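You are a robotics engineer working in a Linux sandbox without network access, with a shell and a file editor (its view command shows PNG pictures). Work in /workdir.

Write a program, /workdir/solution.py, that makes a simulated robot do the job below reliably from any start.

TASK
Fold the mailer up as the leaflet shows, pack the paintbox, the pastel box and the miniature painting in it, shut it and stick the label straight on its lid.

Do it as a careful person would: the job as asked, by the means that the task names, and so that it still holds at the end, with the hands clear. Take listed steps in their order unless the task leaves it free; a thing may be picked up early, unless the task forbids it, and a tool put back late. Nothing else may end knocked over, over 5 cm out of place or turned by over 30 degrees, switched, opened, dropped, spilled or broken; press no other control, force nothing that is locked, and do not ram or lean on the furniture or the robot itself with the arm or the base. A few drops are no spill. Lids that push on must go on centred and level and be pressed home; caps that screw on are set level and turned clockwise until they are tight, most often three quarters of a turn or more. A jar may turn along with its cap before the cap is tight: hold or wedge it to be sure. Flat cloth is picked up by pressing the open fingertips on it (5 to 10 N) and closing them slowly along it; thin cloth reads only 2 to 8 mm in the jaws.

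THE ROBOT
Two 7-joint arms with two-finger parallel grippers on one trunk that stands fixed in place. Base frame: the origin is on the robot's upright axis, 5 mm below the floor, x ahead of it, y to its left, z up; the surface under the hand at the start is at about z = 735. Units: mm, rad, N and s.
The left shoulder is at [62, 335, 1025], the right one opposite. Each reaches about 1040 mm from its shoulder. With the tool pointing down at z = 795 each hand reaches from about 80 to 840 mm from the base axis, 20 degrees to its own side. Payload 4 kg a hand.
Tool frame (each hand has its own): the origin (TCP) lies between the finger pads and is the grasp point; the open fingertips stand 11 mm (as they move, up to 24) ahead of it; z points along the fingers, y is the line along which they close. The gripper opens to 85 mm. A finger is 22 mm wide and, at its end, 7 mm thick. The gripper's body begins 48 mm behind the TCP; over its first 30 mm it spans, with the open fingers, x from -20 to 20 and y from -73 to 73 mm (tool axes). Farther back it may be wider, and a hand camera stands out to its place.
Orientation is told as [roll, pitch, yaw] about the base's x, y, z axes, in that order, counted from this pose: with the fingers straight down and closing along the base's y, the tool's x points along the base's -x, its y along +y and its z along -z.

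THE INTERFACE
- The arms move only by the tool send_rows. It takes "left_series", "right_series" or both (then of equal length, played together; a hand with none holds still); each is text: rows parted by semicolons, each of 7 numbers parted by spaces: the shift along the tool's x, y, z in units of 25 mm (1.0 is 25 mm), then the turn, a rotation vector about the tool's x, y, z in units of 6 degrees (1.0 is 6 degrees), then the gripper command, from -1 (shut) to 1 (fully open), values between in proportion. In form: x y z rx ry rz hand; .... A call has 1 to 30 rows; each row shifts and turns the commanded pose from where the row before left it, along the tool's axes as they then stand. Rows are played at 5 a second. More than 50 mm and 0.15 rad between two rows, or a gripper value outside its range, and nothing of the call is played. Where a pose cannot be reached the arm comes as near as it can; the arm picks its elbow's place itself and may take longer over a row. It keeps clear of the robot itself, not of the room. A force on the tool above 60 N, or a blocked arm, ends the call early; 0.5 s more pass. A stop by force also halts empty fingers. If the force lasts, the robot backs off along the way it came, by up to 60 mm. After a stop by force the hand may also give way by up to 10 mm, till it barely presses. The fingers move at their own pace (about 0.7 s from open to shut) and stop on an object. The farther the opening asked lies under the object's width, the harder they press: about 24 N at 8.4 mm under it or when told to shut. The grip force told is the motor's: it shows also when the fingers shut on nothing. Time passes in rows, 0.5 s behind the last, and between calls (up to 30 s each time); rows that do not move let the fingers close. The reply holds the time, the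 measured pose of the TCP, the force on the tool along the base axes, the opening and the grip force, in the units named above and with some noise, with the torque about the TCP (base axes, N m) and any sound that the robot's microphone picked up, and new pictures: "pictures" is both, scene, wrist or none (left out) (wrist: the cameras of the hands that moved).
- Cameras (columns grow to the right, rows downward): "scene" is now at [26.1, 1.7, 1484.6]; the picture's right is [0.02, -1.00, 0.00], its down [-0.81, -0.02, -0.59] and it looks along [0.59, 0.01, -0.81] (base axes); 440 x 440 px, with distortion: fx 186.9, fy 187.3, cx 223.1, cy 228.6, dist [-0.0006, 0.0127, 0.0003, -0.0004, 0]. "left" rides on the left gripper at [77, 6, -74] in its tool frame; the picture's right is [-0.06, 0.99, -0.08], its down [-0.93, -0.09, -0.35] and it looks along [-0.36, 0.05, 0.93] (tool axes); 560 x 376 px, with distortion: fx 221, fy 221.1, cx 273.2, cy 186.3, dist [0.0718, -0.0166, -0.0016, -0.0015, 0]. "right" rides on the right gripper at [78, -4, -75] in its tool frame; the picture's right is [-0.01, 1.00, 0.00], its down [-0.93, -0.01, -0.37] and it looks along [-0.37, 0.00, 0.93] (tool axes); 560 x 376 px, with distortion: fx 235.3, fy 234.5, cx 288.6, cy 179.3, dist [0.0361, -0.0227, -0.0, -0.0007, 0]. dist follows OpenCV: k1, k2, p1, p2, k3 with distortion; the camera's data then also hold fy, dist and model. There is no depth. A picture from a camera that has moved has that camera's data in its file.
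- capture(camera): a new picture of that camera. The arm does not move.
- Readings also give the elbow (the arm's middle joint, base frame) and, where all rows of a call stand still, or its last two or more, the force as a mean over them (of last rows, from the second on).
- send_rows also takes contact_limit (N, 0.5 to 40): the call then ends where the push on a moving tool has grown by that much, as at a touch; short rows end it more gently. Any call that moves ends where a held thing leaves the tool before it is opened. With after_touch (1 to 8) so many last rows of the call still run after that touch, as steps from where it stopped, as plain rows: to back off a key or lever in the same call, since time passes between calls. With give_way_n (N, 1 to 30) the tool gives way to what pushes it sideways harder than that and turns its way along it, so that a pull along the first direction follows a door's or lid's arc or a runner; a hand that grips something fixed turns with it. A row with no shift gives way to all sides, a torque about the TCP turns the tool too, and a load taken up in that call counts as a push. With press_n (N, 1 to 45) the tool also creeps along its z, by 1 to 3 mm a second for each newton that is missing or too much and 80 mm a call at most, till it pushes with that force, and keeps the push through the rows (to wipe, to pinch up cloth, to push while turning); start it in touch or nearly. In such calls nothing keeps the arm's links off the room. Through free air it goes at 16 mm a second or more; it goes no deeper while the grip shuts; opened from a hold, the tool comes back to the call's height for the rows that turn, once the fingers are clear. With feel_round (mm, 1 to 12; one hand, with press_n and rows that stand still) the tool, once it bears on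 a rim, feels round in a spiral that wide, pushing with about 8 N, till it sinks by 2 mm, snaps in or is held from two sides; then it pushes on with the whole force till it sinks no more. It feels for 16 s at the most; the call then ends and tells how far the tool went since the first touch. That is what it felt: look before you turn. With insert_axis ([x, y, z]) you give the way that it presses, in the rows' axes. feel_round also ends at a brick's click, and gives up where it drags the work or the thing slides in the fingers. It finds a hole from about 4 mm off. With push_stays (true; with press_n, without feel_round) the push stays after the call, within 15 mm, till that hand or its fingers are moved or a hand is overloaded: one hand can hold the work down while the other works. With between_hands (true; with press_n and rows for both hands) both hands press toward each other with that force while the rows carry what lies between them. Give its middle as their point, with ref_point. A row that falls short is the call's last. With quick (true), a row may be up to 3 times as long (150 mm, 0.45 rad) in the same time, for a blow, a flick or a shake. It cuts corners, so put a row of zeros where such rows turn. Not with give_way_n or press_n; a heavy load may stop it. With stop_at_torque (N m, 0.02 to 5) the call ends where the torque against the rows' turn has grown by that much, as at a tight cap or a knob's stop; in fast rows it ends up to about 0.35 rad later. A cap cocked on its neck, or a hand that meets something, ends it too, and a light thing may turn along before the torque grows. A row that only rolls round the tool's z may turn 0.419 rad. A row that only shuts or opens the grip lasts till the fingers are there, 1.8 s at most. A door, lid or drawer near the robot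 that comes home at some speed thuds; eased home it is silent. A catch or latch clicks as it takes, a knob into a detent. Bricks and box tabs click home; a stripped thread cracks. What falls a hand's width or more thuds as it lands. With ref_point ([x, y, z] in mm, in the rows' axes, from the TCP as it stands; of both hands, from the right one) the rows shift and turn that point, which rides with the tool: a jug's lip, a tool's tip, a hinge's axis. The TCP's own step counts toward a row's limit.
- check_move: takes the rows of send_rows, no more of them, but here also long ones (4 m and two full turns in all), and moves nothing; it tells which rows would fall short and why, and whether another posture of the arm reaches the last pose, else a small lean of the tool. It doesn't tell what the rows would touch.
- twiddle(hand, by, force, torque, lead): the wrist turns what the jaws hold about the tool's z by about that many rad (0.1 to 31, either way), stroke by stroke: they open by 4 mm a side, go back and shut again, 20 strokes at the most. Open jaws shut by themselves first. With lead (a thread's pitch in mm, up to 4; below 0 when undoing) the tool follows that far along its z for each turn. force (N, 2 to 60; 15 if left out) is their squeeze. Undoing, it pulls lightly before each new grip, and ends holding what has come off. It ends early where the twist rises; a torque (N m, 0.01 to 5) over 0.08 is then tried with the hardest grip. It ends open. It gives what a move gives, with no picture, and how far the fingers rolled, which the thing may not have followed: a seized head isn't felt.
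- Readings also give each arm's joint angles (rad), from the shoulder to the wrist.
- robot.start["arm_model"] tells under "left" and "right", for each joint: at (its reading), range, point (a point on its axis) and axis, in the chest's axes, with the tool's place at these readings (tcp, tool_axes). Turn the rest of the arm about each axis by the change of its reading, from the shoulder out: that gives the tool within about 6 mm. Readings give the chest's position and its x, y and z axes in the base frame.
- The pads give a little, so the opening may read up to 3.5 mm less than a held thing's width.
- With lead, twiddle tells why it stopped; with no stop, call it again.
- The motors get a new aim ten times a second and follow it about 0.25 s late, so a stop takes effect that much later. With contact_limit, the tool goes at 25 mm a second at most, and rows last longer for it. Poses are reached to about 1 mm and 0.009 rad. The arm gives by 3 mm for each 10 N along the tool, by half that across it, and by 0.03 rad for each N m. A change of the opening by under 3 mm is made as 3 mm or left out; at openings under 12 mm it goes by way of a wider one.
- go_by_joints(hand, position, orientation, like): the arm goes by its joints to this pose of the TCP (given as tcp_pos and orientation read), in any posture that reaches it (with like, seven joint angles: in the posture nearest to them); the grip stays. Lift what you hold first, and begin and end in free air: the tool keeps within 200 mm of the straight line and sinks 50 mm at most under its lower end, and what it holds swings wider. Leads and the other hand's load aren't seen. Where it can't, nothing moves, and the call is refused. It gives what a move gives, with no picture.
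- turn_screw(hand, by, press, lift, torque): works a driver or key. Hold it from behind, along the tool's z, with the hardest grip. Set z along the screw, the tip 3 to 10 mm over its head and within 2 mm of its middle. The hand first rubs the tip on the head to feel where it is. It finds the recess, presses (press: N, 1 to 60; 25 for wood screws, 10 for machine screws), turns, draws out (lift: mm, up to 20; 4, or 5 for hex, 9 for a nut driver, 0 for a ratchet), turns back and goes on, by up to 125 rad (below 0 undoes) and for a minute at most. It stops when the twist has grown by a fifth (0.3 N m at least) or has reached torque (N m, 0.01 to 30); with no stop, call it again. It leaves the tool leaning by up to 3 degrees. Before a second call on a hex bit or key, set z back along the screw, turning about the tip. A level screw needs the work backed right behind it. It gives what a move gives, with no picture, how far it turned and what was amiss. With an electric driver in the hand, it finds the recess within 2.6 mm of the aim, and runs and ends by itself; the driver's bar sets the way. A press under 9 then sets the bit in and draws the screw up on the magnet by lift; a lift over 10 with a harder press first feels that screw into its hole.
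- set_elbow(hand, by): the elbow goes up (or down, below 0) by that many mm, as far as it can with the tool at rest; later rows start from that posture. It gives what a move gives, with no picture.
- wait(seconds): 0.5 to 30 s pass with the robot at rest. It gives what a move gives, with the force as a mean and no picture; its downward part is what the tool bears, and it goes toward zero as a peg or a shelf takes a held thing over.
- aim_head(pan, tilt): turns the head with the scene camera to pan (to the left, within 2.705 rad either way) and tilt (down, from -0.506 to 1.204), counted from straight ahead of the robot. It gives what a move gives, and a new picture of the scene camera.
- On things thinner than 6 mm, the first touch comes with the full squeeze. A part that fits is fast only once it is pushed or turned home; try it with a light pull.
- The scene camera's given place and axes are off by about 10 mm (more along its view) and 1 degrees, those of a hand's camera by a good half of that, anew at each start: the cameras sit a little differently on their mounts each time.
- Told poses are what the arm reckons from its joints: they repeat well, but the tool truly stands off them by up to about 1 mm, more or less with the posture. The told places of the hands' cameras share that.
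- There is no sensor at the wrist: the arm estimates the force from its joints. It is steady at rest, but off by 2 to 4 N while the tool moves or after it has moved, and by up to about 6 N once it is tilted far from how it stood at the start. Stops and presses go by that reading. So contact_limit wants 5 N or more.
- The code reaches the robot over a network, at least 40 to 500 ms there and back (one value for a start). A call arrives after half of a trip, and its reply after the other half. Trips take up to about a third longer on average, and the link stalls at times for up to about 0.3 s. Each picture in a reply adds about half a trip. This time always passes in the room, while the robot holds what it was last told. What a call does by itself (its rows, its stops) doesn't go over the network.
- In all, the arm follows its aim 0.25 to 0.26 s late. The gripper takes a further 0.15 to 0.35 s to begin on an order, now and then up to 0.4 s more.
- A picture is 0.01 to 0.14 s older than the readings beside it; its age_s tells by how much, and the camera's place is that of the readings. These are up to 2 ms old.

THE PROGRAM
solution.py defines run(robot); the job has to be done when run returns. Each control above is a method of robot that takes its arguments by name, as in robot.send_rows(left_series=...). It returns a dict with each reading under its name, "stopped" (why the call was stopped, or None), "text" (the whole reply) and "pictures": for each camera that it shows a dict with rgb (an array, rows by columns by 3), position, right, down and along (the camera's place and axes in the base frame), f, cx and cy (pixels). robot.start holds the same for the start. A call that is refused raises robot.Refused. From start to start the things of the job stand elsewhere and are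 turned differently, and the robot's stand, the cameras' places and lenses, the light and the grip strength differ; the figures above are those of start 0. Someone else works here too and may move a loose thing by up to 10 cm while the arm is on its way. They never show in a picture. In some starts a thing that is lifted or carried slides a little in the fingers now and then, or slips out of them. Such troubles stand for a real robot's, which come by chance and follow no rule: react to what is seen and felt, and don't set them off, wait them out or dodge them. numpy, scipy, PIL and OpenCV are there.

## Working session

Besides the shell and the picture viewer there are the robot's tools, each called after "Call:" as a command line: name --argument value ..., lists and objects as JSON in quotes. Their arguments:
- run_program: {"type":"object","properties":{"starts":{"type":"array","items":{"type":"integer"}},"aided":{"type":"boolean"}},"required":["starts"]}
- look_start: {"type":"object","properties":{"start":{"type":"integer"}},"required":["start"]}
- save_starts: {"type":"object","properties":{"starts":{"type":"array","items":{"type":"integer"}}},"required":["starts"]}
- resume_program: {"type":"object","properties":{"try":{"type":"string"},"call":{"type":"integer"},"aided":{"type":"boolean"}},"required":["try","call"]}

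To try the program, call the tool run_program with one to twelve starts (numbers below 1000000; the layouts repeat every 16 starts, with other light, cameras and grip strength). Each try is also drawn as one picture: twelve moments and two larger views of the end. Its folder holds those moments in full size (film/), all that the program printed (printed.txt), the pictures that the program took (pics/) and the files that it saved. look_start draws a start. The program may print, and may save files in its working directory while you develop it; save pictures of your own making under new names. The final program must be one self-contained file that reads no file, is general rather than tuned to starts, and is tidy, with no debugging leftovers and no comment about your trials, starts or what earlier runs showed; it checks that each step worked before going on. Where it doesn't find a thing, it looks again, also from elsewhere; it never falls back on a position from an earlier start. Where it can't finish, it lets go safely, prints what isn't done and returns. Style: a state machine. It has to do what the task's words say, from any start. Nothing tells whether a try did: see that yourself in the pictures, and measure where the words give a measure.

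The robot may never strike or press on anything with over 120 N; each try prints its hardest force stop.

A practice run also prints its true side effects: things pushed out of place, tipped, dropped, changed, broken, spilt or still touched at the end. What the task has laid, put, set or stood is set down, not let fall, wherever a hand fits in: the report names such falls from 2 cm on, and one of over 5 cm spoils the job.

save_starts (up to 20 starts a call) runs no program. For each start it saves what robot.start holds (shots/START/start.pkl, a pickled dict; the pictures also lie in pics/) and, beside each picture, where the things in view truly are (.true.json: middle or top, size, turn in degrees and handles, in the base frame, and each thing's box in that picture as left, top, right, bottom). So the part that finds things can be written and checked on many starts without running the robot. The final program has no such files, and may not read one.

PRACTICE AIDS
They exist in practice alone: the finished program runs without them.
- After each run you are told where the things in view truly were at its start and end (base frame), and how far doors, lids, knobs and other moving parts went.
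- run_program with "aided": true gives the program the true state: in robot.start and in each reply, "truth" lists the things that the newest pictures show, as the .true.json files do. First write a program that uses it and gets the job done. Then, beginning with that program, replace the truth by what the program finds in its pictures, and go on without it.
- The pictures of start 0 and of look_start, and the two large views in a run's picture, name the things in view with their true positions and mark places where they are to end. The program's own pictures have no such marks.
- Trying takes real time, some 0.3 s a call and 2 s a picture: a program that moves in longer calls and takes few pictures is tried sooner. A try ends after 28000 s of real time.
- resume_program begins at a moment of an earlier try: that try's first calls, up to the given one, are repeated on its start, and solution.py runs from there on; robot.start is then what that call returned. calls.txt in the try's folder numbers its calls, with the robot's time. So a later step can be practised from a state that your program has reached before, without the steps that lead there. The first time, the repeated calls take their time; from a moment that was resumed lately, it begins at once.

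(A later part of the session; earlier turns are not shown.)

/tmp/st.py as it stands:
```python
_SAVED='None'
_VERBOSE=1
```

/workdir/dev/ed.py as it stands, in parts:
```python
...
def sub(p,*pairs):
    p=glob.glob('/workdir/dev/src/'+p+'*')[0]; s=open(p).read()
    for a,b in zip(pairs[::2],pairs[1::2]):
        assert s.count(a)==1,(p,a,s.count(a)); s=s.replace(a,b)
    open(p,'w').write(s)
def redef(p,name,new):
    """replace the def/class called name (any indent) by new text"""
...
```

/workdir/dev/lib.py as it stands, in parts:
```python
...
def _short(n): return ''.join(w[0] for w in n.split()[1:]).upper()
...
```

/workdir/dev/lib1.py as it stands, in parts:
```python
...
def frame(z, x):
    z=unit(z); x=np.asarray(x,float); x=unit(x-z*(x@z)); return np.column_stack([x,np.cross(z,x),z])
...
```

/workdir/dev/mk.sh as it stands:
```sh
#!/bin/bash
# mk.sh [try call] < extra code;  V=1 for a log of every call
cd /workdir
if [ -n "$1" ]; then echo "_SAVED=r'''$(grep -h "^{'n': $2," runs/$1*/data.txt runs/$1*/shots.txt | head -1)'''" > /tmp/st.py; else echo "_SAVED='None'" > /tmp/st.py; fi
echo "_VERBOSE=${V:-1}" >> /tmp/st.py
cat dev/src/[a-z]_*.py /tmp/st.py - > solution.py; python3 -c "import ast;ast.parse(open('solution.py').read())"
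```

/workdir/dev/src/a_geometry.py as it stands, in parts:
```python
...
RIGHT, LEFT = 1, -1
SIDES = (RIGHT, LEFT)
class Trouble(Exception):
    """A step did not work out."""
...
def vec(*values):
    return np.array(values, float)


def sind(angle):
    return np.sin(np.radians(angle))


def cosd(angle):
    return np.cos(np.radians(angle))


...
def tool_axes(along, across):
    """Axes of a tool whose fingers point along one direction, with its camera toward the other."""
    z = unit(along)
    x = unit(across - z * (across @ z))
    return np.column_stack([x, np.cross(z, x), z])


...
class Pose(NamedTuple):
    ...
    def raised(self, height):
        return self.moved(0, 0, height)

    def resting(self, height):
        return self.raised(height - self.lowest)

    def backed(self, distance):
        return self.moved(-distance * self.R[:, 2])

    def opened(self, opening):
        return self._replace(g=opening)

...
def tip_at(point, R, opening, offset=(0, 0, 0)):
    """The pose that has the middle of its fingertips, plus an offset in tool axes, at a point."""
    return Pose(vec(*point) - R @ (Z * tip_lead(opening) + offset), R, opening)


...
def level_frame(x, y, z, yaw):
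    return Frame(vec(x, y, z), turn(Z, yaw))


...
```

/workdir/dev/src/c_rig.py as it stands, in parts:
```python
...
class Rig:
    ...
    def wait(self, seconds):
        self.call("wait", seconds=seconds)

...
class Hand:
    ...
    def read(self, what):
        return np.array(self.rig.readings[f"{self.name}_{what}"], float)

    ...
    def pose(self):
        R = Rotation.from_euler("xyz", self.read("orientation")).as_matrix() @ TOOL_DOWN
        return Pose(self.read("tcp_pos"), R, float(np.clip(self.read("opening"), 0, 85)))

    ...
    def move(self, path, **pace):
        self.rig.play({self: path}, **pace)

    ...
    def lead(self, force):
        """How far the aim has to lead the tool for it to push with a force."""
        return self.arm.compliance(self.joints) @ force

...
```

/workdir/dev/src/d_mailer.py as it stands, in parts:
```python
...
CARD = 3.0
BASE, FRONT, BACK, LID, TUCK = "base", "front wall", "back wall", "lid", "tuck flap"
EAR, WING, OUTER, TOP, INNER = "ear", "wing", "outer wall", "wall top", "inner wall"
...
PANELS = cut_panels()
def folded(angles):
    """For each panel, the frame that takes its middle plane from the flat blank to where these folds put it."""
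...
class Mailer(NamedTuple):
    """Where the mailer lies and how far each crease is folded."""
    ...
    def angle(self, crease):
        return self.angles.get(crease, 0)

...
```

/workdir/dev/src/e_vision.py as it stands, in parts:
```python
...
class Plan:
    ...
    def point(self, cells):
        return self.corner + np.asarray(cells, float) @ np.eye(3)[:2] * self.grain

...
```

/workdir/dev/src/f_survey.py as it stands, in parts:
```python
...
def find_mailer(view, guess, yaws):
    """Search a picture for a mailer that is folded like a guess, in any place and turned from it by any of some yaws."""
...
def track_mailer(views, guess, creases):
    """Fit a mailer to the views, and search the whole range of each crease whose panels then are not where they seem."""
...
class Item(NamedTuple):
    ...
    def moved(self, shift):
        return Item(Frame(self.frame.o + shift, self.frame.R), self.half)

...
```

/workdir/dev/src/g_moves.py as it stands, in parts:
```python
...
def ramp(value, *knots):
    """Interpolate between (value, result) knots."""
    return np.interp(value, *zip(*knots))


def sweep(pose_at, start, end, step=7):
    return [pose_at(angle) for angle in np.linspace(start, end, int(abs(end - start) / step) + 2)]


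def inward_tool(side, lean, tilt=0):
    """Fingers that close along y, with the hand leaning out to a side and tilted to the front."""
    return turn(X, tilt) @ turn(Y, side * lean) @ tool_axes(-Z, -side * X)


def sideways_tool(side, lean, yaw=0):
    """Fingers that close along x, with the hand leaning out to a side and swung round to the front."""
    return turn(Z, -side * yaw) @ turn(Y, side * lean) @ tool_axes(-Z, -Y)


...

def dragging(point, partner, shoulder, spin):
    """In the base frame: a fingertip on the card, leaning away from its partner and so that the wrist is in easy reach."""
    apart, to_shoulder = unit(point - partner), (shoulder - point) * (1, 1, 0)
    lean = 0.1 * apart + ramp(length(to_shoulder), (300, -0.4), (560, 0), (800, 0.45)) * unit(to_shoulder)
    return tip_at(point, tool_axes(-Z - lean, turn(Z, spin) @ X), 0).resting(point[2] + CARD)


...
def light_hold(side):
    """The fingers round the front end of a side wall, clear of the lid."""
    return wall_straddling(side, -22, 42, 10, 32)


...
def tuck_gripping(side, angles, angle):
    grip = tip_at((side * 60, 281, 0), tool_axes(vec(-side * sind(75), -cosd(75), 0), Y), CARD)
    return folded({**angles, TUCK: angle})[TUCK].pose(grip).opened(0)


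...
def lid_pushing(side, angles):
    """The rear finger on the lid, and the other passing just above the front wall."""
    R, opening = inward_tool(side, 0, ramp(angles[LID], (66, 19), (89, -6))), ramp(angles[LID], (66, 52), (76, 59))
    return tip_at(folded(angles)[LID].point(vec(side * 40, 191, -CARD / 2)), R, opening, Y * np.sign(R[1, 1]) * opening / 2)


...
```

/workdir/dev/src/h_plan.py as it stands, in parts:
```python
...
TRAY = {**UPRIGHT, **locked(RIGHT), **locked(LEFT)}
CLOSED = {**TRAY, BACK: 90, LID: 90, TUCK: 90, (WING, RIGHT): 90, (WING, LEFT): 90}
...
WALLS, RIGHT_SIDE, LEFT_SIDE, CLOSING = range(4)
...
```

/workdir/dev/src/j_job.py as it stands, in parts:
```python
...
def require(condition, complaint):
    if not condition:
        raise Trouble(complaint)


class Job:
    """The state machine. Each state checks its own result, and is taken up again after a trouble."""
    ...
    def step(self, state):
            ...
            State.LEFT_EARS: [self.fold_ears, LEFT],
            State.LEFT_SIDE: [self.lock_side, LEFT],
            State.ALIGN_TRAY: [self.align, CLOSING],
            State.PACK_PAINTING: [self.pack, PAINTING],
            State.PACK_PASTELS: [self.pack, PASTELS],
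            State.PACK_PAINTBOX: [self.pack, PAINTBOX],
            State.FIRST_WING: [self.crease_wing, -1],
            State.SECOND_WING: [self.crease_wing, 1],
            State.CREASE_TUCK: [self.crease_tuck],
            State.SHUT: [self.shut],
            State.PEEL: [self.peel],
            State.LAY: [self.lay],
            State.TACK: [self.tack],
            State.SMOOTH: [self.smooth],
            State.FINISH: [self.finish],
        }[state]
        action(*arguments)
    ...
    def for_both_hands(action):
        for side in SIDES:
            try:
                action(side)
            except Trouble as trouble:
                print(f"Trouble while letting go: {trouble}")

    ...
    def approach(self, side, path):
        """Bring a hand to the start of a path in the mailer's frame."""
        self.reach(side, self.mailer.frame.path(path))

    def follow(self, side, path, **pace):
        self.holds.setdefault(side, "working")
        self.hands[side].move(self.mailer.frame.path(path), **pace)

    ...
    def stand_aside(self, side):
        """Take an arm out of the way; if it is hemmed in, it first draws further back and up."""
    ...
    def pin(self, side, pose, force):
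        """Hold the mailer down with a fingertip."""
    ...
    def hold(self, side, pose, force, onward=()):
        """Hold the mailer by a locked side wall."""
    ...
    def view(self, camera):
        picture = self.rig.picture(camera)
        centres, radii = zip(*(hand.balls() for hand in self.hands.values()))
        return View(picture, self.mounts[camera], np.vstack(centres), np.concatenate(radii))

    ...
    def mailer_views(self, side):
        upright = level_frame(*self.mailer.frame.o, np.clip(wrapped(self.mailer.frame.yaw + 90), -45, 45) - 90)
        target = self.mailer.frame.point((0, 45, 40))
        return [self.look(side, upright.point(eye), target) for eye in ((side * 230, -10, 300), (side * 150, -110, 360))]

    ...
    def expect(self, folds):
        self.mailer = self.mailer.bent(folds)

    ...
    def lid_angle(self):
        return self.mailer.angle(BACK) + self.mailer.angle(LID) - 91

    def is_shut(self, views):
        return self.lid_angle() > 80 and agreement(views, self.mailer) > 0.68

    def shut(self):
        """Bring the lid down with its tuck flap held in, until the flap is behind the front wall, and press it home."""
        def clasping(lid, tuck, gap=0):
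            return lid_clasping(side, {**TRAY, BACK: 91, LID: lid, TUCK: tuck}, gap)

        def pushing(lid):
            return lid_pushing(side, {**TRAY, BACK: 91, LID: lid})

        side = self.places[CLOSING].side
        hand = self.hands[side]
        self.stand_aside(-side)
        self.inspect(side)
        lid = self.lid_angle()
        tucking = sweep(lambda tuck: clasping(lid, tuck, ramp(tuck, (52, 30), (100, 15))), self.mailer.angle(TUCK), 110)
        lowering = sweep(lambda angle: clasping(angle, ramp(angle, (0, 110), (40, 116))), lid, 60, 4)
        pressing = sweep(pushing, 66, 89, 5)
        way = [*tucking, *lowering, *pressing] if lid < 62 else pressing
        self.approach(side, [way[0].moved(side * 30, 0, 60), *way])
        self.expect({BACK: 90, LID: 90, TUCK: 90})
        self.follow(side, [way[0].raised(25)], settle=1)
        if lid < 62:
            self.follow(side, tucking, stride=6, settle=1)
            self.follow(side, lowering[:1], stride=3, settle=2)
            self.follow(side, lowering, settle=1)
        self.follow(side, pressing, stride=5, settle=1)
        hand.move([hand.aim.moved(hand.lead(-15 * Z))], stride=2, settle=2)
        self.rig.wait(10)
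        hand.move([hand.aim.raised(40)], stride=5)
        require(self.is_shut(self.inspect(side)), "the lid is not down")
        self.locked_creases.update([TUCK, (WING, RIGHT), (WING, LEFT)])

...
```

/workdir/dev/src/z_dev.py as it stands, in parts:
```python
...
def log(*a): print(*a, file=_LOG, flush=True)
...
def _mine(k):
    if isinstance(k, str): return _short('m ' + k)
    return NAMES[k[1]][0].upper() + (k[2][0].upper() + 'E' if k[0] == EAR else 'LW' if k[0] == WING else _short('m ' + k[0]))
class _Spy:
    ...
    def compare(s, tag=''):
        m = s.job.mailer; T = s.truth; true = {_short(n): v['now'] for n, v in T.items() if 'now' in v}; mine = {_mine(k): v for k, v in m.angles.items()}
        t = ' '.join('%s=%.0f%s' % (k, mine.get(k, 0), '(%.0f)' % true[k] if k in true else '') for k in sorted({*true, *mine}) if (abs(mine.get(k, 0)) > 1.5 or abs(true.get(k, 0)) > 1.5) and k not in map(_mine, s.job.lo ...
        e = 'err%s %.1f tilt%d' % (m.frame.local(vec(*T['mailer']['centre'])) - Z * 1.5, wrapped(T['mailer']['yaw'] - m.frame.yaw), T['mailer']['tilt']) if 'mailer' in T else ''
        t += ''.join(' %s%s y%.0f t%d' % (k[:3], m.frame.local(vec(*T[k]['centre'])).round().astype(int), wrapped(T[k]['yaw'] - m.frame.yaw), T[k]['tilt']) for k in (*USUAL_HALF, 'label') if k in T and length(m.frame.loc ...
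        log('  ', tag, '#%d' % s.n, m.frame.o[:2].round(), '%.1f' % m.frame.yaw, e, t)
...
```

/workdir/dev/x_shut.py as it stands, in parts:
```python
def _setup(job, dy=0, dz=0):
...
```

```bash
cd /workdir && sed 's/  */ /g;s/follow:[0-9]*//;s/ .LW=[0-9.]*//g' runs/069_start15/log.txt | cut -c1-120 | tail -25
```

```text
 > die TF=105.4 L=3.3 BW=89.7 FW=89.2 [0. 0. 1.9] 0
 # 18 ['stopped in row 17 (left hand): the held thing left the tool; the commanded pose is now the measured one']
 .18 t666 s  l[-39.7 -21. 98.3] F[0 1 1] g53.6 s0.65
 .19 t666 s  r[ 635.2 -354.6 309.8] F[-1 1 -1] g29.6 s0.70 l[-39.5 -20.1 98.3] F[0 0 3] g53.2 s0.65
 > 56 TF=115.0 L=53.6 FW=89.4 BW=91.1 [0. 0. 1.9] 0
 .21 t668 s  l[-40.3 -21. 92.8] F[-1 0 4] g53.6 s0.59
 > 60 TF=112.7 L=58.4 FW=89.4 BW=91.1 [0.1 2. 1.9] 0
 .23 t670 s  l[-39.2 -25.7 92.4] F[-1 0 4] g53.6 s0.65
 > p0 TF=106.4 L=61.5 FW=89.4 BW=91.1 [0. 0. 1.9] 0
 .25 t671 s  l[-39.1 -30.2 88.8] F[ 0 -2 4] g56.6 s0.72
 > p1 TF=105.1 L=66.5 FW=89.3 BW=91.1 [0. 0. 1.9] 0
 .27 t672 s  l[-39.1 -33.5 84.8] F[1 1 2] g56.6 s0.78
 > p2 TF=102.7 L=72.6 FW=89.3 BW=91.1 [ 0.9 -1.1 1.9] 0
 .29 t674 s  l[-40.2 -35.2 82. ] F[ 0 -1 -1] g60.0 s0.85
 > p3 L=77.5 TF=99.9 FW=89.3 BW=91.1 [-0.1 -1. 1.9] 0
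 .31 t676 s  l[-39.9 -35.9 80.8] F[0 0 2] g60.4 s0.93
 > p4 L=81.4 TF=97.2 FW=89.3 BW=91.1 [-0.1 -2. 1.9] 0
 .33 t678 s  l[-40. -36.4 78. ] F[-2 0 0] g60.4 s1.01
 > p5 L=87.1 TF=92.5 FW=89.3 BW=91.1 [-0.1 -2. 1.9] 0
 .35 t680 s _try:2477 l[-40.3 -36.3 72.9] F[1 2 7] g61.6 s0.99
 > press L=91.3 TF=88.4 FW=89.3 BW=91.1 [-0.1 -2. 1.9] 0
 .37 t691 w _try:2478
 .38 t693 s _try:2479 l[-42.1 -38.6 108.9] F[-1 1 -2] g60.0 s1.01
 > up L=91.3 FW=89.3 TF=88.4 BW=91.1 [-0.1 -2. 1.9] 0
end #39 t693 real 55346..55437 cpu 1
```

```bash
cd /workdir && cat dev/src/e_vision.py; sed -n 110,158p dev/src/d_mailer.py
```

```text
# ---------------------------------------------------------------- cameras and edges

class View:
    """A picture, with the lens and place of its camera and the arms that stand in its way."""

    def __init__(self, picture, mount, arm_centres, arm_radii):
        self.rgb = np.asarray(picture["rgb"], np.float32)
        self.smooth = cv2.GaussianBlur(self.rgb, (0, 0), 0.6)
        axes = np.column_stack([picture[name] for name in ("right", "down", "along")])
        self.told = Frame(vec(*picture["position"]), Rotation.from_matrix(axes).as_matrix())
        self.told_focal = vec(picture["f"], picture.get("fy", picture["f"]))
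        self.middle = vec(picture["cx"], picture["cy"])
        self.distortion = picture.get("dist", np.zeros(5))
        self.arms = arm_centres, arm_radii
        self.play = np.zeros(3)
        self.mount(mount)

    def mount(self, error):
        """Allow for how the camera differs from its data: a shift and a turn in its own axes, and per cent of focal length."""
        self.frame = self.told.times(Frame(error[:3], Rotation.from_rotvec(error[3:6], degrees=True).as_matrix()))
        self.focal = self.told_focal * (1 + error[6] / 100)
        self.eye = self.frame.o

    def project(self, points):
        local = self.frame.local(points) @ (np.eye(3) + np.cross(np.eye(3), np.radians(self.play)))
        x, y = np.moveaxis(np.clip(local[..., :2] / np.maximum(local[..., 2:], 1), -1.6, 1.6), -1, 0)
        k1, k2, p1, p2, k3 = self.distortion
        r = x * x + y * y
        gain = 1 + r * (k1 + r * (k2 + r * k3))
        pixels = np.stack([x * gain + 2 * p1 * x * y + p2 * (r + 2 * x * x), y * gain + p1 * (r + 2 * y * y) + 2 * p2 * x * y], -1)
        return np.where(r[..., None] < 2.5, pixels * self.focal + self.middle, -1000)

    def shows(self, points):
        pixels = self.project(points)
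        seen = ((pixels > 3) & (pixels < vec(*self.rgb.shape[1::-1]) - 4)).all(-1)
        rays, ranges = unit(points - self.eye), length(points - self.eye)
        for centre, radius in zip(self.arms[0] - self.eye, self.arms[1] + 3):
            if length(centre) > radius + 12:
                along = rays @ centre
                seen &= (along < 0) | (along > ranges) | (centre @ centre - along ** 2 > radius ** 2)
        return seen

    def colours(self, pixels):
        """The colours at a two-dimensional array of pixels."""
        if not pixels.size:
            return np.zeros((*pixels.shape[:-1], 3))
        return cv2.remap(self.smooth, pixels.astype(np.float32), None, cv2.INTER_LINEAR, borderMode=cv2.BORDER_REPLICATE)

    def across(self, points, normals, tangents):
        """The pixels of edge points, and the directions in the picture that lead out over the edge."""
        pixels = self.project(points)
        ways = unit((self.project(points + tangents) - pixels)[:, ::-1] * (1, -1) + 1e-9)
        return pixels, ways * np.sign(((self.project(points + normals) - pixels) * ways).sum(1, keepdims=True))

    def nearest_edges(self, pixels, ways, reach, of_white):
        """How far along each way white ends, or else the ground's colour begins, and whether that is clear."""
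        offsets = np.arange(-reach - 1, reach + 1.1, 0.5)
        lines = pixels[:, None] + ways[:, None] * offsets[:, None]
        profile = sum(self.colours(lines + ways[:, None, ::-1] * (aside, -aside)) for aside in (-1, 0, 1)) / 3
        if of_white or not len(profile):
            profile = whiteness(profile)
        else:
            ratios = np.log((profile + 12) / (np.median(profile[:, -1], 0) + 12))
            contrast = length(ratios - 0.7 * ratios.mean(-1, keepdims=True))
            profile = 35 * np.tanh(contrast / np.clip(0.8 * np.median(contrast[:, 0]), 0.1, 0.3)) ** 2
        steps, least = profile[:, :-3] - profile[:, 3:], np.maximum(5, 0.11 * profile.max(1))
        offsets = offsets[:-3] + 0.75
        best = 1 + (steps * np.exp(-0.7 * (offsets / reach) ** 2))[:, 1:-1].argmax(1)
        before, peak, after = (steps[np.arange(len(steps)), best + k] for k in (-1, 0, 1))
        is_edge = (peak >= np.maximum(before, after)) & (peak > least)
        return offsets[best] + 0.25 * (after - before) / np.maximum(2 * peak - before - after, 1e-6), is_edge


def whiteness(rgb):
    """High on card and paper, and about nothing on the table, the fingers and the card's cut edges."""
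    return rgb[..., 2] - 0.4 * rgb[..., 0]


class Plan:
    """A picture laid out on a level plane, with rows along y and columns along x of the base frame."""

    def __init__(self, view, middle, half_size, grain):
        self.grain, self.corner = grain, middle - vec(*half_size, 0)
        self.points = self.point(np.stack(np.meshgrid(*(np.arange(2 * half / grain) for half in half_size)), -1))
        self.rgb = cv2.remap(view.rgb, view.project(self.points).astype(np.float32), None, cv2.INTER_LINEAR)
        self.seen = view.shows(self.points)

    def point(self, cells):
        return self.corner + np.asarray(cells, float) @ np.eye(3)[:2] * self.grain

    def cells(self, points):
        return ((points - self.corner)[..., :2] / self.grain).round().astype(np.int32)

    def cover(self, outlines):
        mask = np.zeros(self.seen.shape, np.uint8)
        for outline in outlines:
            cv2.fillConvexPoly(mask, cv2.convexHull(self.cells(outline)), 1)
        return mask > 0


def cast(points, eye, height):
    """Where points seem to lie on a level plane; those above the eye seem to lie far out."""
    return eye + (points - eye) * (height - eye[2]) / np.minimum(points[..., 2:] - eye[2], -10)


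class Edges:
    """The edges that a picture shows near the marks of a shape."""

    def __init__(self, view, shape, reach):
        marks = shape.marks(view.eye)
        self.view = view
        self.sought = np.flatnonzero(shape.telling(view.eye) & view.shows(marks[0]))
        pixels, ways = view.across(*(part[self.sought] for part in marks))
        offsets, is_edge = view.nearest_edges(pixels, ways, reach, shape.is_white)
        self.found, self.ways = self.sought[is_edge], ways[is_edge]
        self.pixels = (pixels + ways * offsets[:, None])[is_edge]

    def misses(self, shape):
        return ((self.view.project(shape.marks(self.view.eye)[0][self.found]) - self.pixels) * self.ways).sum(1)


def fit_edges(views, shape_of, leeway, reaches=(7, 4, 2.5, 2.5)):
    """The parameters, expected within their leeway of zero, for which a shape best meets the edges in the views.
    Each view may also turn a little, by the play in the arm's joints."""
    def arranged(values):
        for view, play in zip(views, values[len(leeway):].reshape(-1, 3)):
            view.play = play.copy()
        return shape_of(values[:len(leeway)])

    def residuals(values, edges, tolerance):
        shape = arranged(values)
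        misses = np.concatenate([seen.misses(shape) for seen in edges])
        return np.append(np.sign(misses) * np.sqrt(np.log1p((misses / tolerance) ** 2)), values / scale)

    scale = np.append(leeway, [0.08] * 3 * len(views))
    values = np.zeros(len(scale))
    for reach in reaches:
        shape = arranged(values)
        edges = [Edges(view, shape, reach) for view in views]
        values = least_squares(residuals, values, x_scale=scale, max_nfev=12, xtol=1e-3, ftol=1e-4, args=(edges, reach / 4)).x
    arranged(values)
    return values[:len(leeway)]


def tally(views, shape, tolerance, chosen=None):
    """How many of a shape's marks the views should show as edges, and how many of them they show in place."""
    sought = met = 0
    for edges in (Edges(view, shape, tolerance + 1.2) for view in views):
        sought += len(edges.sought) if chosen is None else chosen[edges.sought].sum()
        met += ((abs(edges.misses(shape)) < tolerance) & (chosen is None or chosen[edges.found])).sum()
    return sought, met


def agreement(views, shape, chosen=None, tolerance=1.3):
    """The share of a shape's edges that the views show in place; low too where they show hardly any."""
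    sought, met = tally(views, shape, tolerance, chosen)
    return met / (sought + 3)


def evidence(views, tolerance, shape):
    sought, met = tally(views, shape, tolerance)
    return met - 0.4 * sought


    """Where the mailer lies and how far each crease is folded."""
    frame: Frame
    angles: dict
    is_white = True

    def angle(self, crease):
        return self.angles.get(crease, 0)

    def bent(self, changes):
        return self._replace(angles={**self.angles, **changes})

    def shifted(self, x, y, yaw, z=0):
        return self._replace(frame=self.frame.times(level_frame(x, y, z, yaw)))

    def panel_frames(self):
        return [self.frame.times(frame) for frame in folded(self.angles).values()]

    def blocks(self):
        return [Block(frame, (*panel.outline.min(0), -CARD / 2), (*panel.outline.max(0), CARD / 2))
                for frame, panel in zip(self.panel_frames(), PANELS.values())]

    def marks(self, eye):
        """Where the white faces that an eye sees come to their end, with the outline's normals and tangents."""
        origins, axes = (np.array(part)[RIM.panels] for part in zip(*self.panel_frames()))
        normals = np.einsum("nij,nj->ni", axes, RIM.normals)
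        points, tangents = origins + np.einsum("nij,nj->ni", axes, RIM.points), np.cross(axes[:, :, 2], normals)
        facing = np.sign(((eye - points) * axes[:, :, 2]).sum(1, keepdims=True))
        bulges = np.where(RIM.is_cut[:, None], axes[:, :, 2] * CARD / 2, unit(np.cross(tangents, eye - points)))
        return points + facing * bulges, normals, tangents

    def depths(self, eye, points, border):
        """How far the rays from an eye through points go until they meet card."""
        origins, axes = (np.array(part) for part in zip(*self.panel_frames()))
        eyes, rays = (eye - origins)[:, None] @ axes, unit(points - eye) @ axes
        depth = -eyes[..., 2] / np.where(abs(rays[..., 2]) < 1e-6, 1e-6, rays[..., 2])
        hits = (RIM.outside(eyes + rays * depth[..., None]) < border) & (depth > 0)
        return np.where(hits, depth, np.inf).min(0)

    def telling(self, eye):
        """Which marks an eye sees as an edge: in sight, and with a dark cut or no more card beyond them."""
        points, normals, tangents = self.marks(eye)
        rays, faces = unit(points - eye), np.cross(normals, tangents)
        cover = length(points - eye) - self.depths(eye, points, 3)
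        in_sight = (cover < np.where(RIM.is_cut, 0.5, 4)) & (abs((rays * faces).sum(1)) > 0.06)
        lean = (rays * normals).sum(1)
        beyond = points + np.where(RIM.is_cut, 4, 1.5)[:, None] * unit(normals - rays * lean[:, None])
        return in_sight & (np.isinf(self.depths(eye, beyond, 1)) | RIM.is_cut & (lean < -0.5))
```

```bash
cd /workdir && cat dev/src/f_survey.py
```

```text
# ---------------------------------------------------------------- finding things

LABEL_HALF = vec(50, 47.5)
FEEDER_HEIGHT = 75
CORNERS = np.array([(-1, -1), (1, -1), (1, 1), (-1, 1)], float)


def grown(mask, cells):
    return ndimage.distance_transform_edt(~mask) <= cells if mask.any() else mask


def patches(mask, least=0):
    """The connected parts of a mask, largest first."""
    labels, count = ndimage.label(mask)
    areas = np.bincount(labels.ravel())
    return [labels == k for k in sorted(range(1, count + 1), key=lambda k: -areas[k]) if areas[k] >= least]


def bounding_frame(points):
    """The least rectangle round level points: its middle's frame, turned by under 45 degrees, and its half size."""
    yaw = wrapped(cv2.minAreaRect(points[:, :2].astype(np.float32))[2], 90)
    local = points @ turn(Z, yaw)
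    return level_frame(*turn(Z, yaw) @ (local.max(0) + local.min(0)) / 2, yaw), np.ptp(local, axis=0)[:2] / 2


def tint(rgb):
    """Two numbers for a colour that do not change with its brightness."""
    logs = np.log(rgb + 12)
    return np.stack([logs[..., 0] - logs[..., 1], (logs[..., 0] + logs[..., 1] - 2 * logs[..., 2]) / 1.7], -1)


def mailer_cover(plan, eye, mailer):
    outlines = [frame.point(panel.outline @ np.eye(3)[:2]) for frame, panel in zip(mailer.panel_frames(), PANELS.values())]
    return plan.cover(cast(outline, eye, plan.corner[2]) for outline in outlines)


def find_mailer(view, guess, yaws):
    """Search a picture for a mailer that is folded like a guess, in any place and turned from it by any of some yaws."""
    height = guess.frame.o[2] + CARD
    plan = Plan(view, vec(560, 0, height), (640, 900), 6)
    white = np.log(np.maximum(whiteness(plan.rgb), 0) + 25)
    white = np.where(plan.seen, white, np.median(white[plan.seen])).astype(np.float32)
    best = (-np.inf,)
    for yaw in yaws:
        shape = guess.shifted(0, 0, yaw)
        points, normals, _ = (part[shape.telling(view.eye)] for part in shape.marks(view.eye))
        stencil = np.zeros((151, 151), np.float32)
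        for offset in (-12, -6, 6, 12):
            cells = 75.5 + (cast(points + offset * normals, view.eye, height) - guess.frame.o)[:, :2] / plan.grain
            columns, rows = np.clip(cells, 0, 150).astype(int).T
            np.add.at(stencil, (rows, columns), -np.sign(offset))
        _, score, _, cell = cv2.minMaxLoc(cv2.filter2D(white, -1, stencil))
        best = max(best, (score, yaw, cell))
    return guess._replace(frame=level_frame(*plan.point(best[2]) - Z * CARD, guess.frame.yaw + best[1]))


def fit_mailer(views, guess, creases):
    """Slide and turn a mailer and bend some of its creases, until it meets the edges in the views."""
    def shape(values):
        return guess.shifted(*values[:3]).bent({name: guess.angle(name) + value for name, value in zip(creases, values[3:])})

    return shape(fit_edges(views, shape, vec(8, 8, 3, *[5] * len(creases)), (14, 8, 4, 2.5)))


def track_mailer(views, guess, creases):
    """Fit a mailer to the views, and search the whole range of each crease whose panels then are not where they seem."""
    best = fit_mailer(views, guess, creases)
    if length(best.frame.o - guess.frame.o) > 10:
        best = fit_mailer(views, guess._replace(frame=best.frame), creases)
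    for crease in (name for name in PANELS if name in creases):
        chosen = np.array([hangs_on(name, crease) for name in PANELS])[RIM.panels]
        if agreement(views, best, chosen) < 0.55:
            angles = range(-20, 101 if crease in (FRONT, BACK) else 125, 4)
            other = max((best.bent({crease: angle}) for angle in angles), key=partial(evidence, views, 3))
            if abs(other.angle(crease) - best.angle(crease)) > 4:
                other = fit_mailer(views, other, creases)
                if tally(views, other, 1.3, chosen)[1] > tally(views, best, 1.3, chosen)[1] + 8:
                    best = max(best, other, key=partial(evidence, views, 1.3))
    return best


class Table(NamedTuple):
    """The table top, in a frame with x toward the wall, and the leaflet that stands on it."""
    frame: Frame
    half: np.ndarray
    leaflet: list

    def inside(self, points):
        return (self.half - abs(self.frame.local(points)[..., :2])).min(-1)

    def top(self):
        return Block(self.frame, (*-self.half - 20, -700), (*self.half + 20, 0))

    def fixtures(self):
        wall = Block(self.frame, (self.half[0] + 10, -2000, -700), (self.half[0] + 500, 2000, 1500))
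        return [wall] + self.leaflet


def table_mask(plan, blank):
    """Where a plan shows the same colour as round the blank."""
    colours, brightness = tint(cv2.GaussianBlur(plan.rgb, (0, 0), 1)), plan.rgb.sum(-1)
    ring = grown(blank, 60 / plan.grain) & ~grown(blank, 15 / plan.grain) & plan.seen
    white = np.median(colours[blank & plan.seen], 0)
    wood = np.median(colours[ring], 0) - white
    share = (colours - white) @ wood / (wood @ wood)
    aside = length(colours - white - share[..., None] * wood)
    return (share > 0.55) & (aside < 0.06 + 0.2 * length(wood)) & (brightness > 0.4 * np.median(brightness[ring])) & plan.seen


def find_table(view, mailer):
    plan = Plan(view, vec(660, 0, mailer.frame.o[2]), (520, 1000), 4)
    blank = mailer_cover(plan, view.eye, mailer)
    wood = ndimage.binary_opening(table_mask(plan, blank), iterations=2)
    frame, half = bounding_frame(plan.points[wood & patches(wood | grown(blank, 4))[0]])
    local = frame.local(plan.points)
    is_pale = plan.rgb.min(-1) > 0.45 * plan.rgb.max(-1)
    covered = (abs(local[..., :2]) < half - 20).all(-1) & is_pale & ~wood & ~grown(blank, 4) & plan.seen
    stands = patches(ndimage.binary_opening(covered, np.ones((7, 7))), least=30000 / plan.grain ** 2)
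    return Table(frame, half, [block for patch in stands for block in leaflet_blocks(frame, local[patch])])


def leaflet_blocks(table, hidden):
    """Steps that enclose the leaning leaflet, from the part of the table that it hides."""
    def raggedness(yaw):
        depths = hidden @ turn(Z, yaw)[:, 0]
        return np.percentile(depths, 12) - np.percentile(depths, 0.2)

    yaw = min(range(-30, 31), key=raggedness)
    depths, widths, _ = (hidden @ turn(Z, yaw)).T
    front = np.percentile(depths, 0.2) - 6
    foot = widths[depths < front + 50]
    return [Block(table.times(level_frame(0, 0, 0, yaw)), (front + setback, foot.min() - 8, 0), (front + 205, foot.max() + 8, height))
            for setback, height in ((0, 70), (25, 140), (50, 210), (75, 275))]


class Label(NamedTuple):
    """A flat label, in a frame with y toward the head of its text."""
    frame: Frame
    is_white = True

    def marks(self, eye):
        points, normals = (np.array(part) @ np.eye(3)[:2] for part in zip(*outline_marks(CORNERS * LABEL_HALF, 3)))
        return self.frame.point(points), normals @ self.frame.R.T, np.cross(Z, normals) @ self.frame.R.T

    def telling(self, eye):
        return True

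    def shifted(self, x, y, yaw, z=0):
        return Label(self.frame.times(level_frame(x, y, z, yaw)))

    def feeder(self):
        return [Block(self.frame, (-62, -25, -FEEDER_HEIGHT), (62, 97, 2)), Block(self.frame, (-50, -48, -3), (50, 48, 2))]


def find_label(view, mailer, table):
    """Search a picture for the white label, and tell by the dark feeder under it which way it faces."""
    plan = Plan(view, vec(580, 0, table.frame.o[2] + FEEDER_HEIGHT), (440, 800), 2.5)
    blank = mailer_cover(plan, view.eye, mailer)
    free = ~grown(blank, 2) & plan.seen & (table.inside(plan.points) > -90)
    white = np.log(ndimage.grey_closing(plan.rgb.min(-1), 5) + 20)
    white[~free] = np.median(white[free])
    is_off_table = table.inside(cast(plan.points, view.eye, table.frame.o[2])) < 0
    darkness = ~(table_mask(plan, blank) | is_off_table) - np.log(plan.rgb.max(-1) + 20)
    offsets = np.stack(np.meshgrid(*[np.arange(-34, 35) * plan.grain] * 2), -1)
    found = []
    for yaw in range(0, 90, 5):
        beyond = abs(offsets @ turn(Z, yaw)[:2, :2]).max(-1) - LABEL_HALF.mean()
        paper, border = abs(beyond + 10) < 10, abs(beyond - 5) < 5
        contrasts = cv2.filter2D(white, -1, paper / paper.sum() - border / border.sum())
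        _, contrast, _, cell = cv2.minMaxLoc(contrasts, free.astype(np.uint8))
        for facing in range(yaw, 360, 90):
            label = Label(level_frame(*plan.point(cell), facing))
            feeder, sheet = (plan.cover([cast(block.corners(), view.eye, plan.corner[2])]) for block in label.feeder())
            beside = grown(feeder | sheet, 8) & ~feeder & ~sheet
            found.append((contrast + darkness[feeder & ~sheet].mean() - darkness[beside].mean(), label))
    return max(found, key=lambda entry: entry[0])[1]


def printed_share(view, middle):
    """How much of the level patch round a point is taken by fine dark print."""
    brightness = Plan(view, middle, (32, 32), 1.5).rgb.sum(-1)
    return (brightness < 0.92 * ndimage.grey_closing(brightness, 7)).mean()


def fit_level(views, shape, leeway, reaches=(7, 4, 2.5, 2.5)):
    """Slide and turn a shape, and raise it if a fourth leeway is given, until it meets the edges in the views."""
    return shape.shifted(*fit_edges(views, lambda values: shape.shifted(*values), vec(*leeway), reaches))


PAINTING, PASTELS, PAINTBOX = "miniature painting", "pastel box", "paintbox"
USUAL_HALF = {PAINTING: vec(38, 25.5), PASTELS: vec(35, 24), PAINTBOX: vec(55, 23)}
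ITEM_HEIGHT = 16


class Item(NamedTuple):
    """A flat box, in a frame under its middle with x along its length."""
    frame: Frame
    half: np.ndarray
    is_white = False

    def marks(self, eye):
        points, normals = (np.array(part) for part in zip(*outline_marks(CORNERS, 0.1)))
        points, normals = self.frame.point(points * self.half @ np.eye(3)[:2]), normals @ self.frame.R.T[:2]
        is_turned_away = ((points - eye) * normals).sum(1, keepdims=True) > 0
        return points + Z * ITEM_HEIGHT * is_turned_away, normals, np.cross(Z, normals)

    def telling(self, eye):
        return True

    def shifted(self, x, y, yaw, longer=0, wider=0):
        return Item(self.frame.times(level_frame(x, y, 0, yaw)), self.half + (longer, wider))

    def moved(self, shift):
        return Item(Frame(self.frame.o + shift, self.frame.R), self.half)

    def block(self):
        return Block(self.frame, (*-self.half, 0), (*self.half, ITEM_HEIGHT + 1))


def find_item(name, plan, ground):
    """Search the ground of a plan for an item by its size and colours; None if it is not there."""
    if not ground.any():
        return None
    logs = np.log(plan.rgb + 12)
    logs = np.where(ground[..., None], logs, np.median(logs[ground], 0))
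    coarse = ndimage.median_filter(logs[::round(20 / plan.grain), ::round(20 / plan.grain)], (15, 15, 1))
    red, green, blue = np.moveaxis(logs - cv2.resize(coarse, logs.shape[1::-1]), -1, 0) * ground
    odd = np.minimum(1, np.hypot(red - green, green - blue) / 0.35 + np.maximum(abs(green) - 0.2, 0) / 0.4)
    teal, purple = red - green < -0.3, (blue - green > 0.35) & (red - green > 0.05)
    orange = (red - green > 0.08) & (blue - green < 0.1)
    colour = {PAINTING: 2.5 * purple - teal - orange, PASTELS: 0.6 * orange - 3.0 * purple - 3.0 * teal, PAINTBOX: 1.0 * teal - orange}[name]
    offsets = np.stack(np.meshgrid(*[np.arange(-round(80 / plan.grain), round(80 / plan.grain) + 1) * plan.grain] * 2), -1)
    best = (-np.inf,)
    for yaw in range(0, 180, 6):
        beyond = (abs(offsets @ turn(Z, yaw)[:2, :2]) - USUAL_HALF[name]).max(-1)
        top, border = (part / part.sum() for part in (beyond < 0, abs(beyond - 7) < 7))
        _, score, _, cell = cv2.minMaxLoc(cv2.filter2D(odd, -1, top - border) + cv2.filter2D(colour, -1, top))
        best = max(best, (score, yaw, cell))
    score, yaw, cell = best
    return Item(level_frame(*plan.point(cell) - Z * ITEM_HEIGHT, yaw), USUAL_HALF[name]) if score > 0.6 else None


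def shows_in_mailer(name, view, mailer):
    """Whether enough of an item's colour is to be seen between the mailer's walls."""
    plan = Plan(view, mailer.frame.point((0, 0, 65)), (120, 120), 2)
    logs = np.log(plan.rgb[(abs(mailer.frame.local(plan.points)[..., :2]) < (84, 50)).all(-1)] + 12)
    red, green, blue = (logs - np.median(logs, 0)).T
    is_coloured, least_share = {PAINTING: ((blue - green > 0.2) & (red - green > 0.05), 0.03),
                                PASTELS: ((red - green > 0.15) & (blue - green < -0.1), 0.07),
                                PAINTBOX: (red - green < -0.2, 0.03)}[name]
    return is_coloured.mean() > least_share
```

```bash
cd /workdir && cat dev/ed.py; sed -n 1,70p dev/src/h_plan.py; tail -22 dev/src/g_moves.py
```

```text
import glob
def sub(p,*pairs):
    p=glob.glob('/workdir/dev/src/'+p+'*')[0]; s=open(p).read()
    for a,b in zip(pairs[::2],pairs[1::2]):
        assert s.count(a)==1,(p,a,s.count(a)); s=s.replace(a,b)
    open(p,'w').write(s)
def redef(p,name,new):
    """replace the def/class called name (any indent) by new text"""
    import ast
    p=glob.glob('/workdir/dev/src/'+p+'*')[0]; s=open(p).read(); L=s.split('\n')
    n=[x for x in ast.walk(ast.parse(s)) if isinstance(x,(ast.FunctionDef,ast.ClassDef)) and x.name==name]; assert len(n)==1,(name,len(n)); n=n[0]
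    a=min([n.lineno]+[d.lineno for d in n.decorator_list])-1; b=n.end_lineno
    if not new:
        while b<len(L) and not L[b]: b+=1
    L[a:b]=new.strip('\n').split('\n') if new else []; open(p,'w').write('\n'.join(L))
# ---------------------------------------------------------------- where on the table to work

def locked(side):
    return {(OUTER, side): 90, (TOP, side): 90, (INNER, side): 90, (EAR, side, FRONT): 90, (EAR, side, BACK): 90}


UPRIGHT = {FRONT: 89, BACK: 89}
TRAY = {**UPRIGHT, **locked(RIGHT), **locked(LEFT)}
CLOSED = {**TRAY, BACK: 90, LID: 90, TUCK: 90, (WING, RIGHT): 90, (WING, LEFT): 90}
TURNING_POINT = vec(0, 44, 0)
DRAGGING_SPOTS = np.array([(205, 0, 0), (118, 190, 0), (0, 265, 0), (-118, 190, 0), (-205, 0, 0), (-122, -90, 0), (0, -95, 0),
                           (122, -90, 0)])
LABEL_PLACE = vec(22, 2, 72)


def label_laying(side, skew):
    """The hand tips the label's far edge down to the lid, from as low as its knuckles allow."""
    pinch = label_pinching(side, skew)
    pose = pinch.swung(pinch.tip, turn(X, -15)).moved(LABEL_PLACE).moved(0, 6, 36)
    lift = max(0, 4 - clearance(*swept_balls([pose.opened(12)]), Mailer(level_frame(0, 0, 0, 0), CLOSED).blocks()).min())
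    return pose.moved(0, 0.3 * lift, 1.2 * lift)


def label_dabbing(side, x, y):
    return tip_at(LABEL_PLACE + (x, y, 0), inward_tool(side, 15), 0).resting(LABEL_PLACE[2])


def wall_work(side):
    """The hands and paths by which the hand on a side creases the front and back walls."""
    back = [tuck_walk(side).hover] + tuck_walk(side).path[::3]
    back += sweep(partial(back_raising, side), 10, 130, 30) + [back_creasing(side, 149)]
    front = [front_walk(side).hover] + front_walk(side).path[::3] + [front_raising(28), front_raising(66)]
    pins = [rocking_pin(-side, 6), rocking_pin(-side, -9)], [middle_pin(-side)], [flap_pin(-side)]
    return [(side, back), (side, front), (side, sweep(partial(front_creasing, side), 30, 149, 60))] + [(-side, pin) for pin in pins]


def side_work(side):
    rolling = [flap_walk(side).hover] + flap_walk(side).path[2::3] + sweep(partial(flap_raising, side), 8, 90, 20)
    rolling += sweep(partial(flap_rolling, side), 0, 166, 45) + [deep_hold(side), deep_hold(side).raised(-30)]
    ears = [(side, overfolding(partial(ear_folding, side, wall, 85), -10, 156, 40)) for wall in (BACK, FRONT)]
    walls = [(side, overfolding(partial(wall_squaring, side, wall), 75, 95, 40)) for wall in (BACK, FRONT) if side == RIGHT]
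    steadying = base_pin(LEFT) if side == RIGHT else deep_hold(RIGHT)
    return [(side, rolling), *ears, *walls, (-side, [steadying, steadying.raised(-20)])]


def lid_work(side):
    shutting = [lid_clasping(side, {**TRAY, LID: lid, TUCK: tuck}) for lid, tuck in ((0, 52), (0, 110), (20, 115), (63, 119))]
    shutting = [shutting[0].moved(side * 30, 0, 60), *shutting, *(lid_pushing(side, {**TRAY, LID: lid}, 5, 80) for lid in (65, 89))]
    work = [(side, shutting), (side, sweep(partial(tuck_gripping, side, TRAY), 0, 90, 45)), (RIGHT, [label_laying(RIGHT, 60)])]
    for hand in SIDES:
        holding = light_hold(hand)
        work += [(hand, [holding.backed(70), holding]), (hand, overfolding(partial(wing_folding, hand, TRAY), 0, 162, 55))]
    return work


class Stage(NamedTuple):
    """A part of the folding that is done at one place: its work, the sides that may lead it, the folds made before it,
    and the points that need the table under them."""
    work: Callable
    sides: tuple
    folds: dict
    supported: list


WALLS, RIGHT_SIDE, LEFT_SIDE, CLOSING = range(4)
STAGES = [Stage(wall_work, SIDES, {}, list(product((-80, 80), (-100, 280), [0])) + [(-170, 0, 0), (170, 0, 0)]),
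          Stage(side_work, (RIGHT,), UPRIGHT, list(product((-100, 230), (-60, 60), [0]))),
          Stage(side_work, (LEFT,), {**UPRIGHT, **locked(RIGHT)}, list(product((-230, 100), (-60, 60), [0]))),
          Stage(lid_work, SIDES, TRAY, list(product((-100, 100), (-80, 80), [0])))]

def lid_clasping(side, angles, gap=0):
    """One finger behind the lid and the other on the tuck flap, which keeps the flap folded."""
    frames = folded(angles)
    R = inward_tool(side, 0, angles[LID] + ramp(angles[LID], (0, -20), (20, -35)))
    rear = np.sign(R[1, 1])
    on_flap, on_lid = frames[TUCK].point(vec(side * 40, 284, -CARD / 2)), frames[LID].point(vec(0, 239, -CARD / 2))
    opening = (on_lid - on_flap) @ frames[LID].R[:, 2] / (rear * R[:, 1] @ frames[LID].R[:, 2]) + gap
    return tip_at(on_flap, R, opening, -Y * rear * opening / 2)


def lid_pushing(side, angles):
    """The rear finger on the lid, and the other passing just above the front wall."""
    R, opening = inward_tool(side, 0, ramp(angles[LID], (66, 19), (89, -6))), ramp(angles[LID], (66, 52), (76, 59))
    return tip_at(folded(angles)[LID].point(vec(side * 40, 191, -CARD / 2)), R, opening, Y * np.sign(R[1, 1]) * opening / 2)


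def label_pinching(side, skew):
    """In the label's frame: a level grip on its front corner on a side, skewed out from the front."""
    along = vec(-side * sind(skew), cosd(skew), 0)
    return tip_at((side * 29, -38, 0), tool_axes(along, np.cross(side * Z, along)), 0)
```

```bash
cd /workdir && cat > /tmp/e.py <<'E'
exec(open('/workdir/dev/ed.py').read())
redef('g','tuck_gripping','''def tuck_gripping(side, angles, crease, angle):
    grip = tip_at((side * 60, 281, 0), tool_axes(vec(-side * sind(75), -cosd(75), 0), Y), CARD)
    return folded({**angles, crease: angle})[TUCK].pose(grip).opened(0)
''')
redef('g','lid_clasping','''def lid_clasping(side, lid, tuck, gap=0):
    """One finger behind the lid and the other on the tuck flap, which keeps the flap folded."""
    frames = folded({BACK: 91, LID: lid, TUCK: tuck})
    R = inward_tool(side, 0, lid + ramp(lid, (0, -20), (20, -35)))
    rear = np.sign(R[1, 1])
    on_flap, on_lid = frames[TUCK].point(vec(side * 40, 284, -CARD / 2)), frames[LID].point(vec(0, 239, -CARD / 2))
    opening = (on_lid - on_flap) @ frames[LID].R[:, 2] / (rear * R[:, 1] @ frames[LID].R[:, 2]) + gap
    return tip_at(on_flap, R, opening, -Y * rear * opening / 2)
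''')
redef('g','lid_pushing','''def lid_pushing(side, lid):
    """The rear finger on the lid, and the other passing just above the front wall."""
    R, opening = inward_tool(side, 0, ramp(lid, (66, 19), (89, -6))), ramp(lid, (66, 52), (76, 59))
    on_lid = folded({BACK: 91, LID: lid})[LID].point(vec(side * 40, 191, -CARD / 2))
    return tip_at(on_lid, R, opening, Y * np.sign(R[1, 1]) * opening / 2)
''')
sub('g','''def dragging(point''','''def rim_pin(side):
    return tip_at((side * 94, -35, 0), sideways_tool(side, 25), 0).resting(72)


def dragging(point''')
sub('h','''lid_clasping(side, {**TRAY, LID: lid, TUCK: tuck}) for lid, tuck in ((0, 52), (0, 110), (20, 115), (63, 119))]''','''lid_clasping(side, lid, tuck) for lid, tuck in ((0, 52), (0, 110), (20, 113), (62, 115))]''',
'''(lid_pushing(side, {**TRAY, LID: lid}, 5, 80) for lid in (65, 89))''','''(lid_pushing(side, lid) for lid in (68, 89))''',
'partial(tuck_gripping, side, TRAY)','partial(tuck_gripping, side, TRAY, TUCK)',
'TURNING_POINT = vec','AJAR = {**CLOSED, LID: 54, TUCK: 57}\nTURNING_POINT = vec')
redef('j','inspect','''    def inspect(self, side, *other_folds):
        """Look at the mailer with a hand, and find where it lies and how its loose creases stand: as expected, or otherwise."""
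        creases = [name for name in self.mailer.angles if name not in self.locked_creases]
        for _ in range(3):
            views = self.mailer_views(side)
            guesses = [self.mailer, *map(self.mailer.bent, other_folds)]
            found = max((track_mailer(views, guess, creases) for guess in guesses), key=partial(evidence, views, 1.3))
            if agreement(views, found) > 0.5:
                self.mailer = found
                return views
            for away in SIDES:
                self.stand_aside(away)
            self.mailer = find_mailer(self.view("scene"), self.mailer, range(-45, 46, 3))
        raise Trouble("the mailer does not look as it should")
''')
redef('j','crease_tuck','''    def bend_by_tuck(self, side, crease, utmost, rest):
        """Take the tuck flap by its side, keep a crease bent for a while, and ease it back nearly to where it will rest."""
        self.inspect(side)
        hand, pose_at = self.hands[side], partial(tuck_gripping, side, self.mailer.angles, crease)
        bending, easing = sweep(pose_at, self.mailer.angle(crease), utmost), sweep(pose_at, utmost, 0.8 * rest + 0.2 * utmost)
        self.approach(side, [bending[0].opened(50).backed(110), *bending])
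        self.expect({crease: rest})
        self.holds[side] = "gripping"
        self.follow(side, [bending[0].opened(50)], settle=1)
        hand.grip(0)
        self.follow(side, bending, settle=1)
        self.rig.wait(8)
        self.follow(side, easing)
        hand.grip(30)
        self.follow(side, [easing[-1].opened(30).backed(90)])
        del self.holds[side]
        self.inspect(side)

    def crease_tuck(self):
        side = self.places[CLOSING].side
        self.hold(-side, light_hold(-side), 8)
        self.bend_by_tuck(side, TUCK, 90, 52)
        require(self.mailer.angle(TUCK) > 40, "the tuck flap still stands up")
''')
redef('j','shut','''    def shut(self):
        """Bring the lid down with its tuck flap held in, until the flap is behind the front wall, and press it home."""
        side = self.places[CLOSING].side
        hand = self.hands[side]
        if 44 < self.lid_angle() < 62:
            self.pin(-side, rim_pin(-side), 20)
            self.bend_by_tuck(side, LID, -5, 25)
        self.stand_aside(-side)
        self.inspect(side)
        lid = self.lid_angle()
        tucking = sweep(lambda tuck: lid_clasping(side, lid, tuck, ramp(tuck, (52, 30), (100, 15))), self.mailer.angle(TUCK), 110)
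        lowering = sweep(lambda angle: lid_clasping(side, angle, ramp(angle, (0, 110), (40, 115))), lid, 62, 4)
        pressing = sweep(partial(lid_pushing, side), 68 if lid < 62 else lid - 5, 89, 5)
        way = [*tucking, *lowering, *pressing] if lid < 62 else pressing
        self.approach(side, [way[0].moved(side * 30, 0, 60), *way])
        self.expect({BACK: 90, LID: 90, TUCK: 90})
        self.follow(side, [way[0].raised(25)], settle=1)
        if lid < 62:
            self.follow(side, tucking, stride=6, settle=1)
            self.follow(side, lowering[:1], stride=3, settle=2)
            self.follow(side, lowering, settle=1)
        self.follow(side, pressing, stride=3, swing=0.05, settle=1)
        hand.move([hand.aim.moved(hand.lead(-15 * Z))], stride=2, settle=2)
        self.rig.wait(10)
        hand.move([hand.aim.raised(40)], stride=5)
        require(self.is_shut(self.inspect(side, AJAR)), "the lid is not down")
        self.locked_creases.update([TUCK, (WING, RIGHT), (WING, LEFT)])
''')
E
python3 /tmp/e.py
cat > dev/x_shut2.py <<'E'
def _run_shut(self, sabotage):
    _setup(self); self.locked_creases = {k for k in TRAY if k not in (FRONT, BACK)}
    inspect = self.inspect
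    def inspect2(*a):
        views = inspect(*a); spy.compare('I a%.2f' % agreement(views, self.mailer)); T = spy.truth
        true = {_short(n): v['now'] for n, v in T.items() if 'now' in v}
        self.mailer = Mailer(level_frame(*T['mailer']['centre'][:2], self.mailer.frame.o[2], T['mailer']['yaw']), {**self.mailer.angles, **{k: true[_mine(k)] for k in PANELS if _mine(k) in true}})
        return views
    Job.inspect = staticmethod(inspect2)
    global lid_clasping, agreement
    real = lid_clasping; ag = agreement
    agreement = lambda *a, **k: ag(*a, **k) if len(a) > 2 else 1
    for k in range(2):
        lid_clasping = (lambda s, l, t, g=0: real(s, l, min(t, 96), g)) if k < sabotage else real
        try: self.shut(); log('shut ok'); break
        except Trouble as t: log('!!', t); self.for_both_hands(self.let_go)
E
(cat dev/x_shut.py dev/x_shut2.py; echo 'def _main(self, saved): _run_shut(self, 1)') | dev/mk.sh
```

```text
(no output)
```

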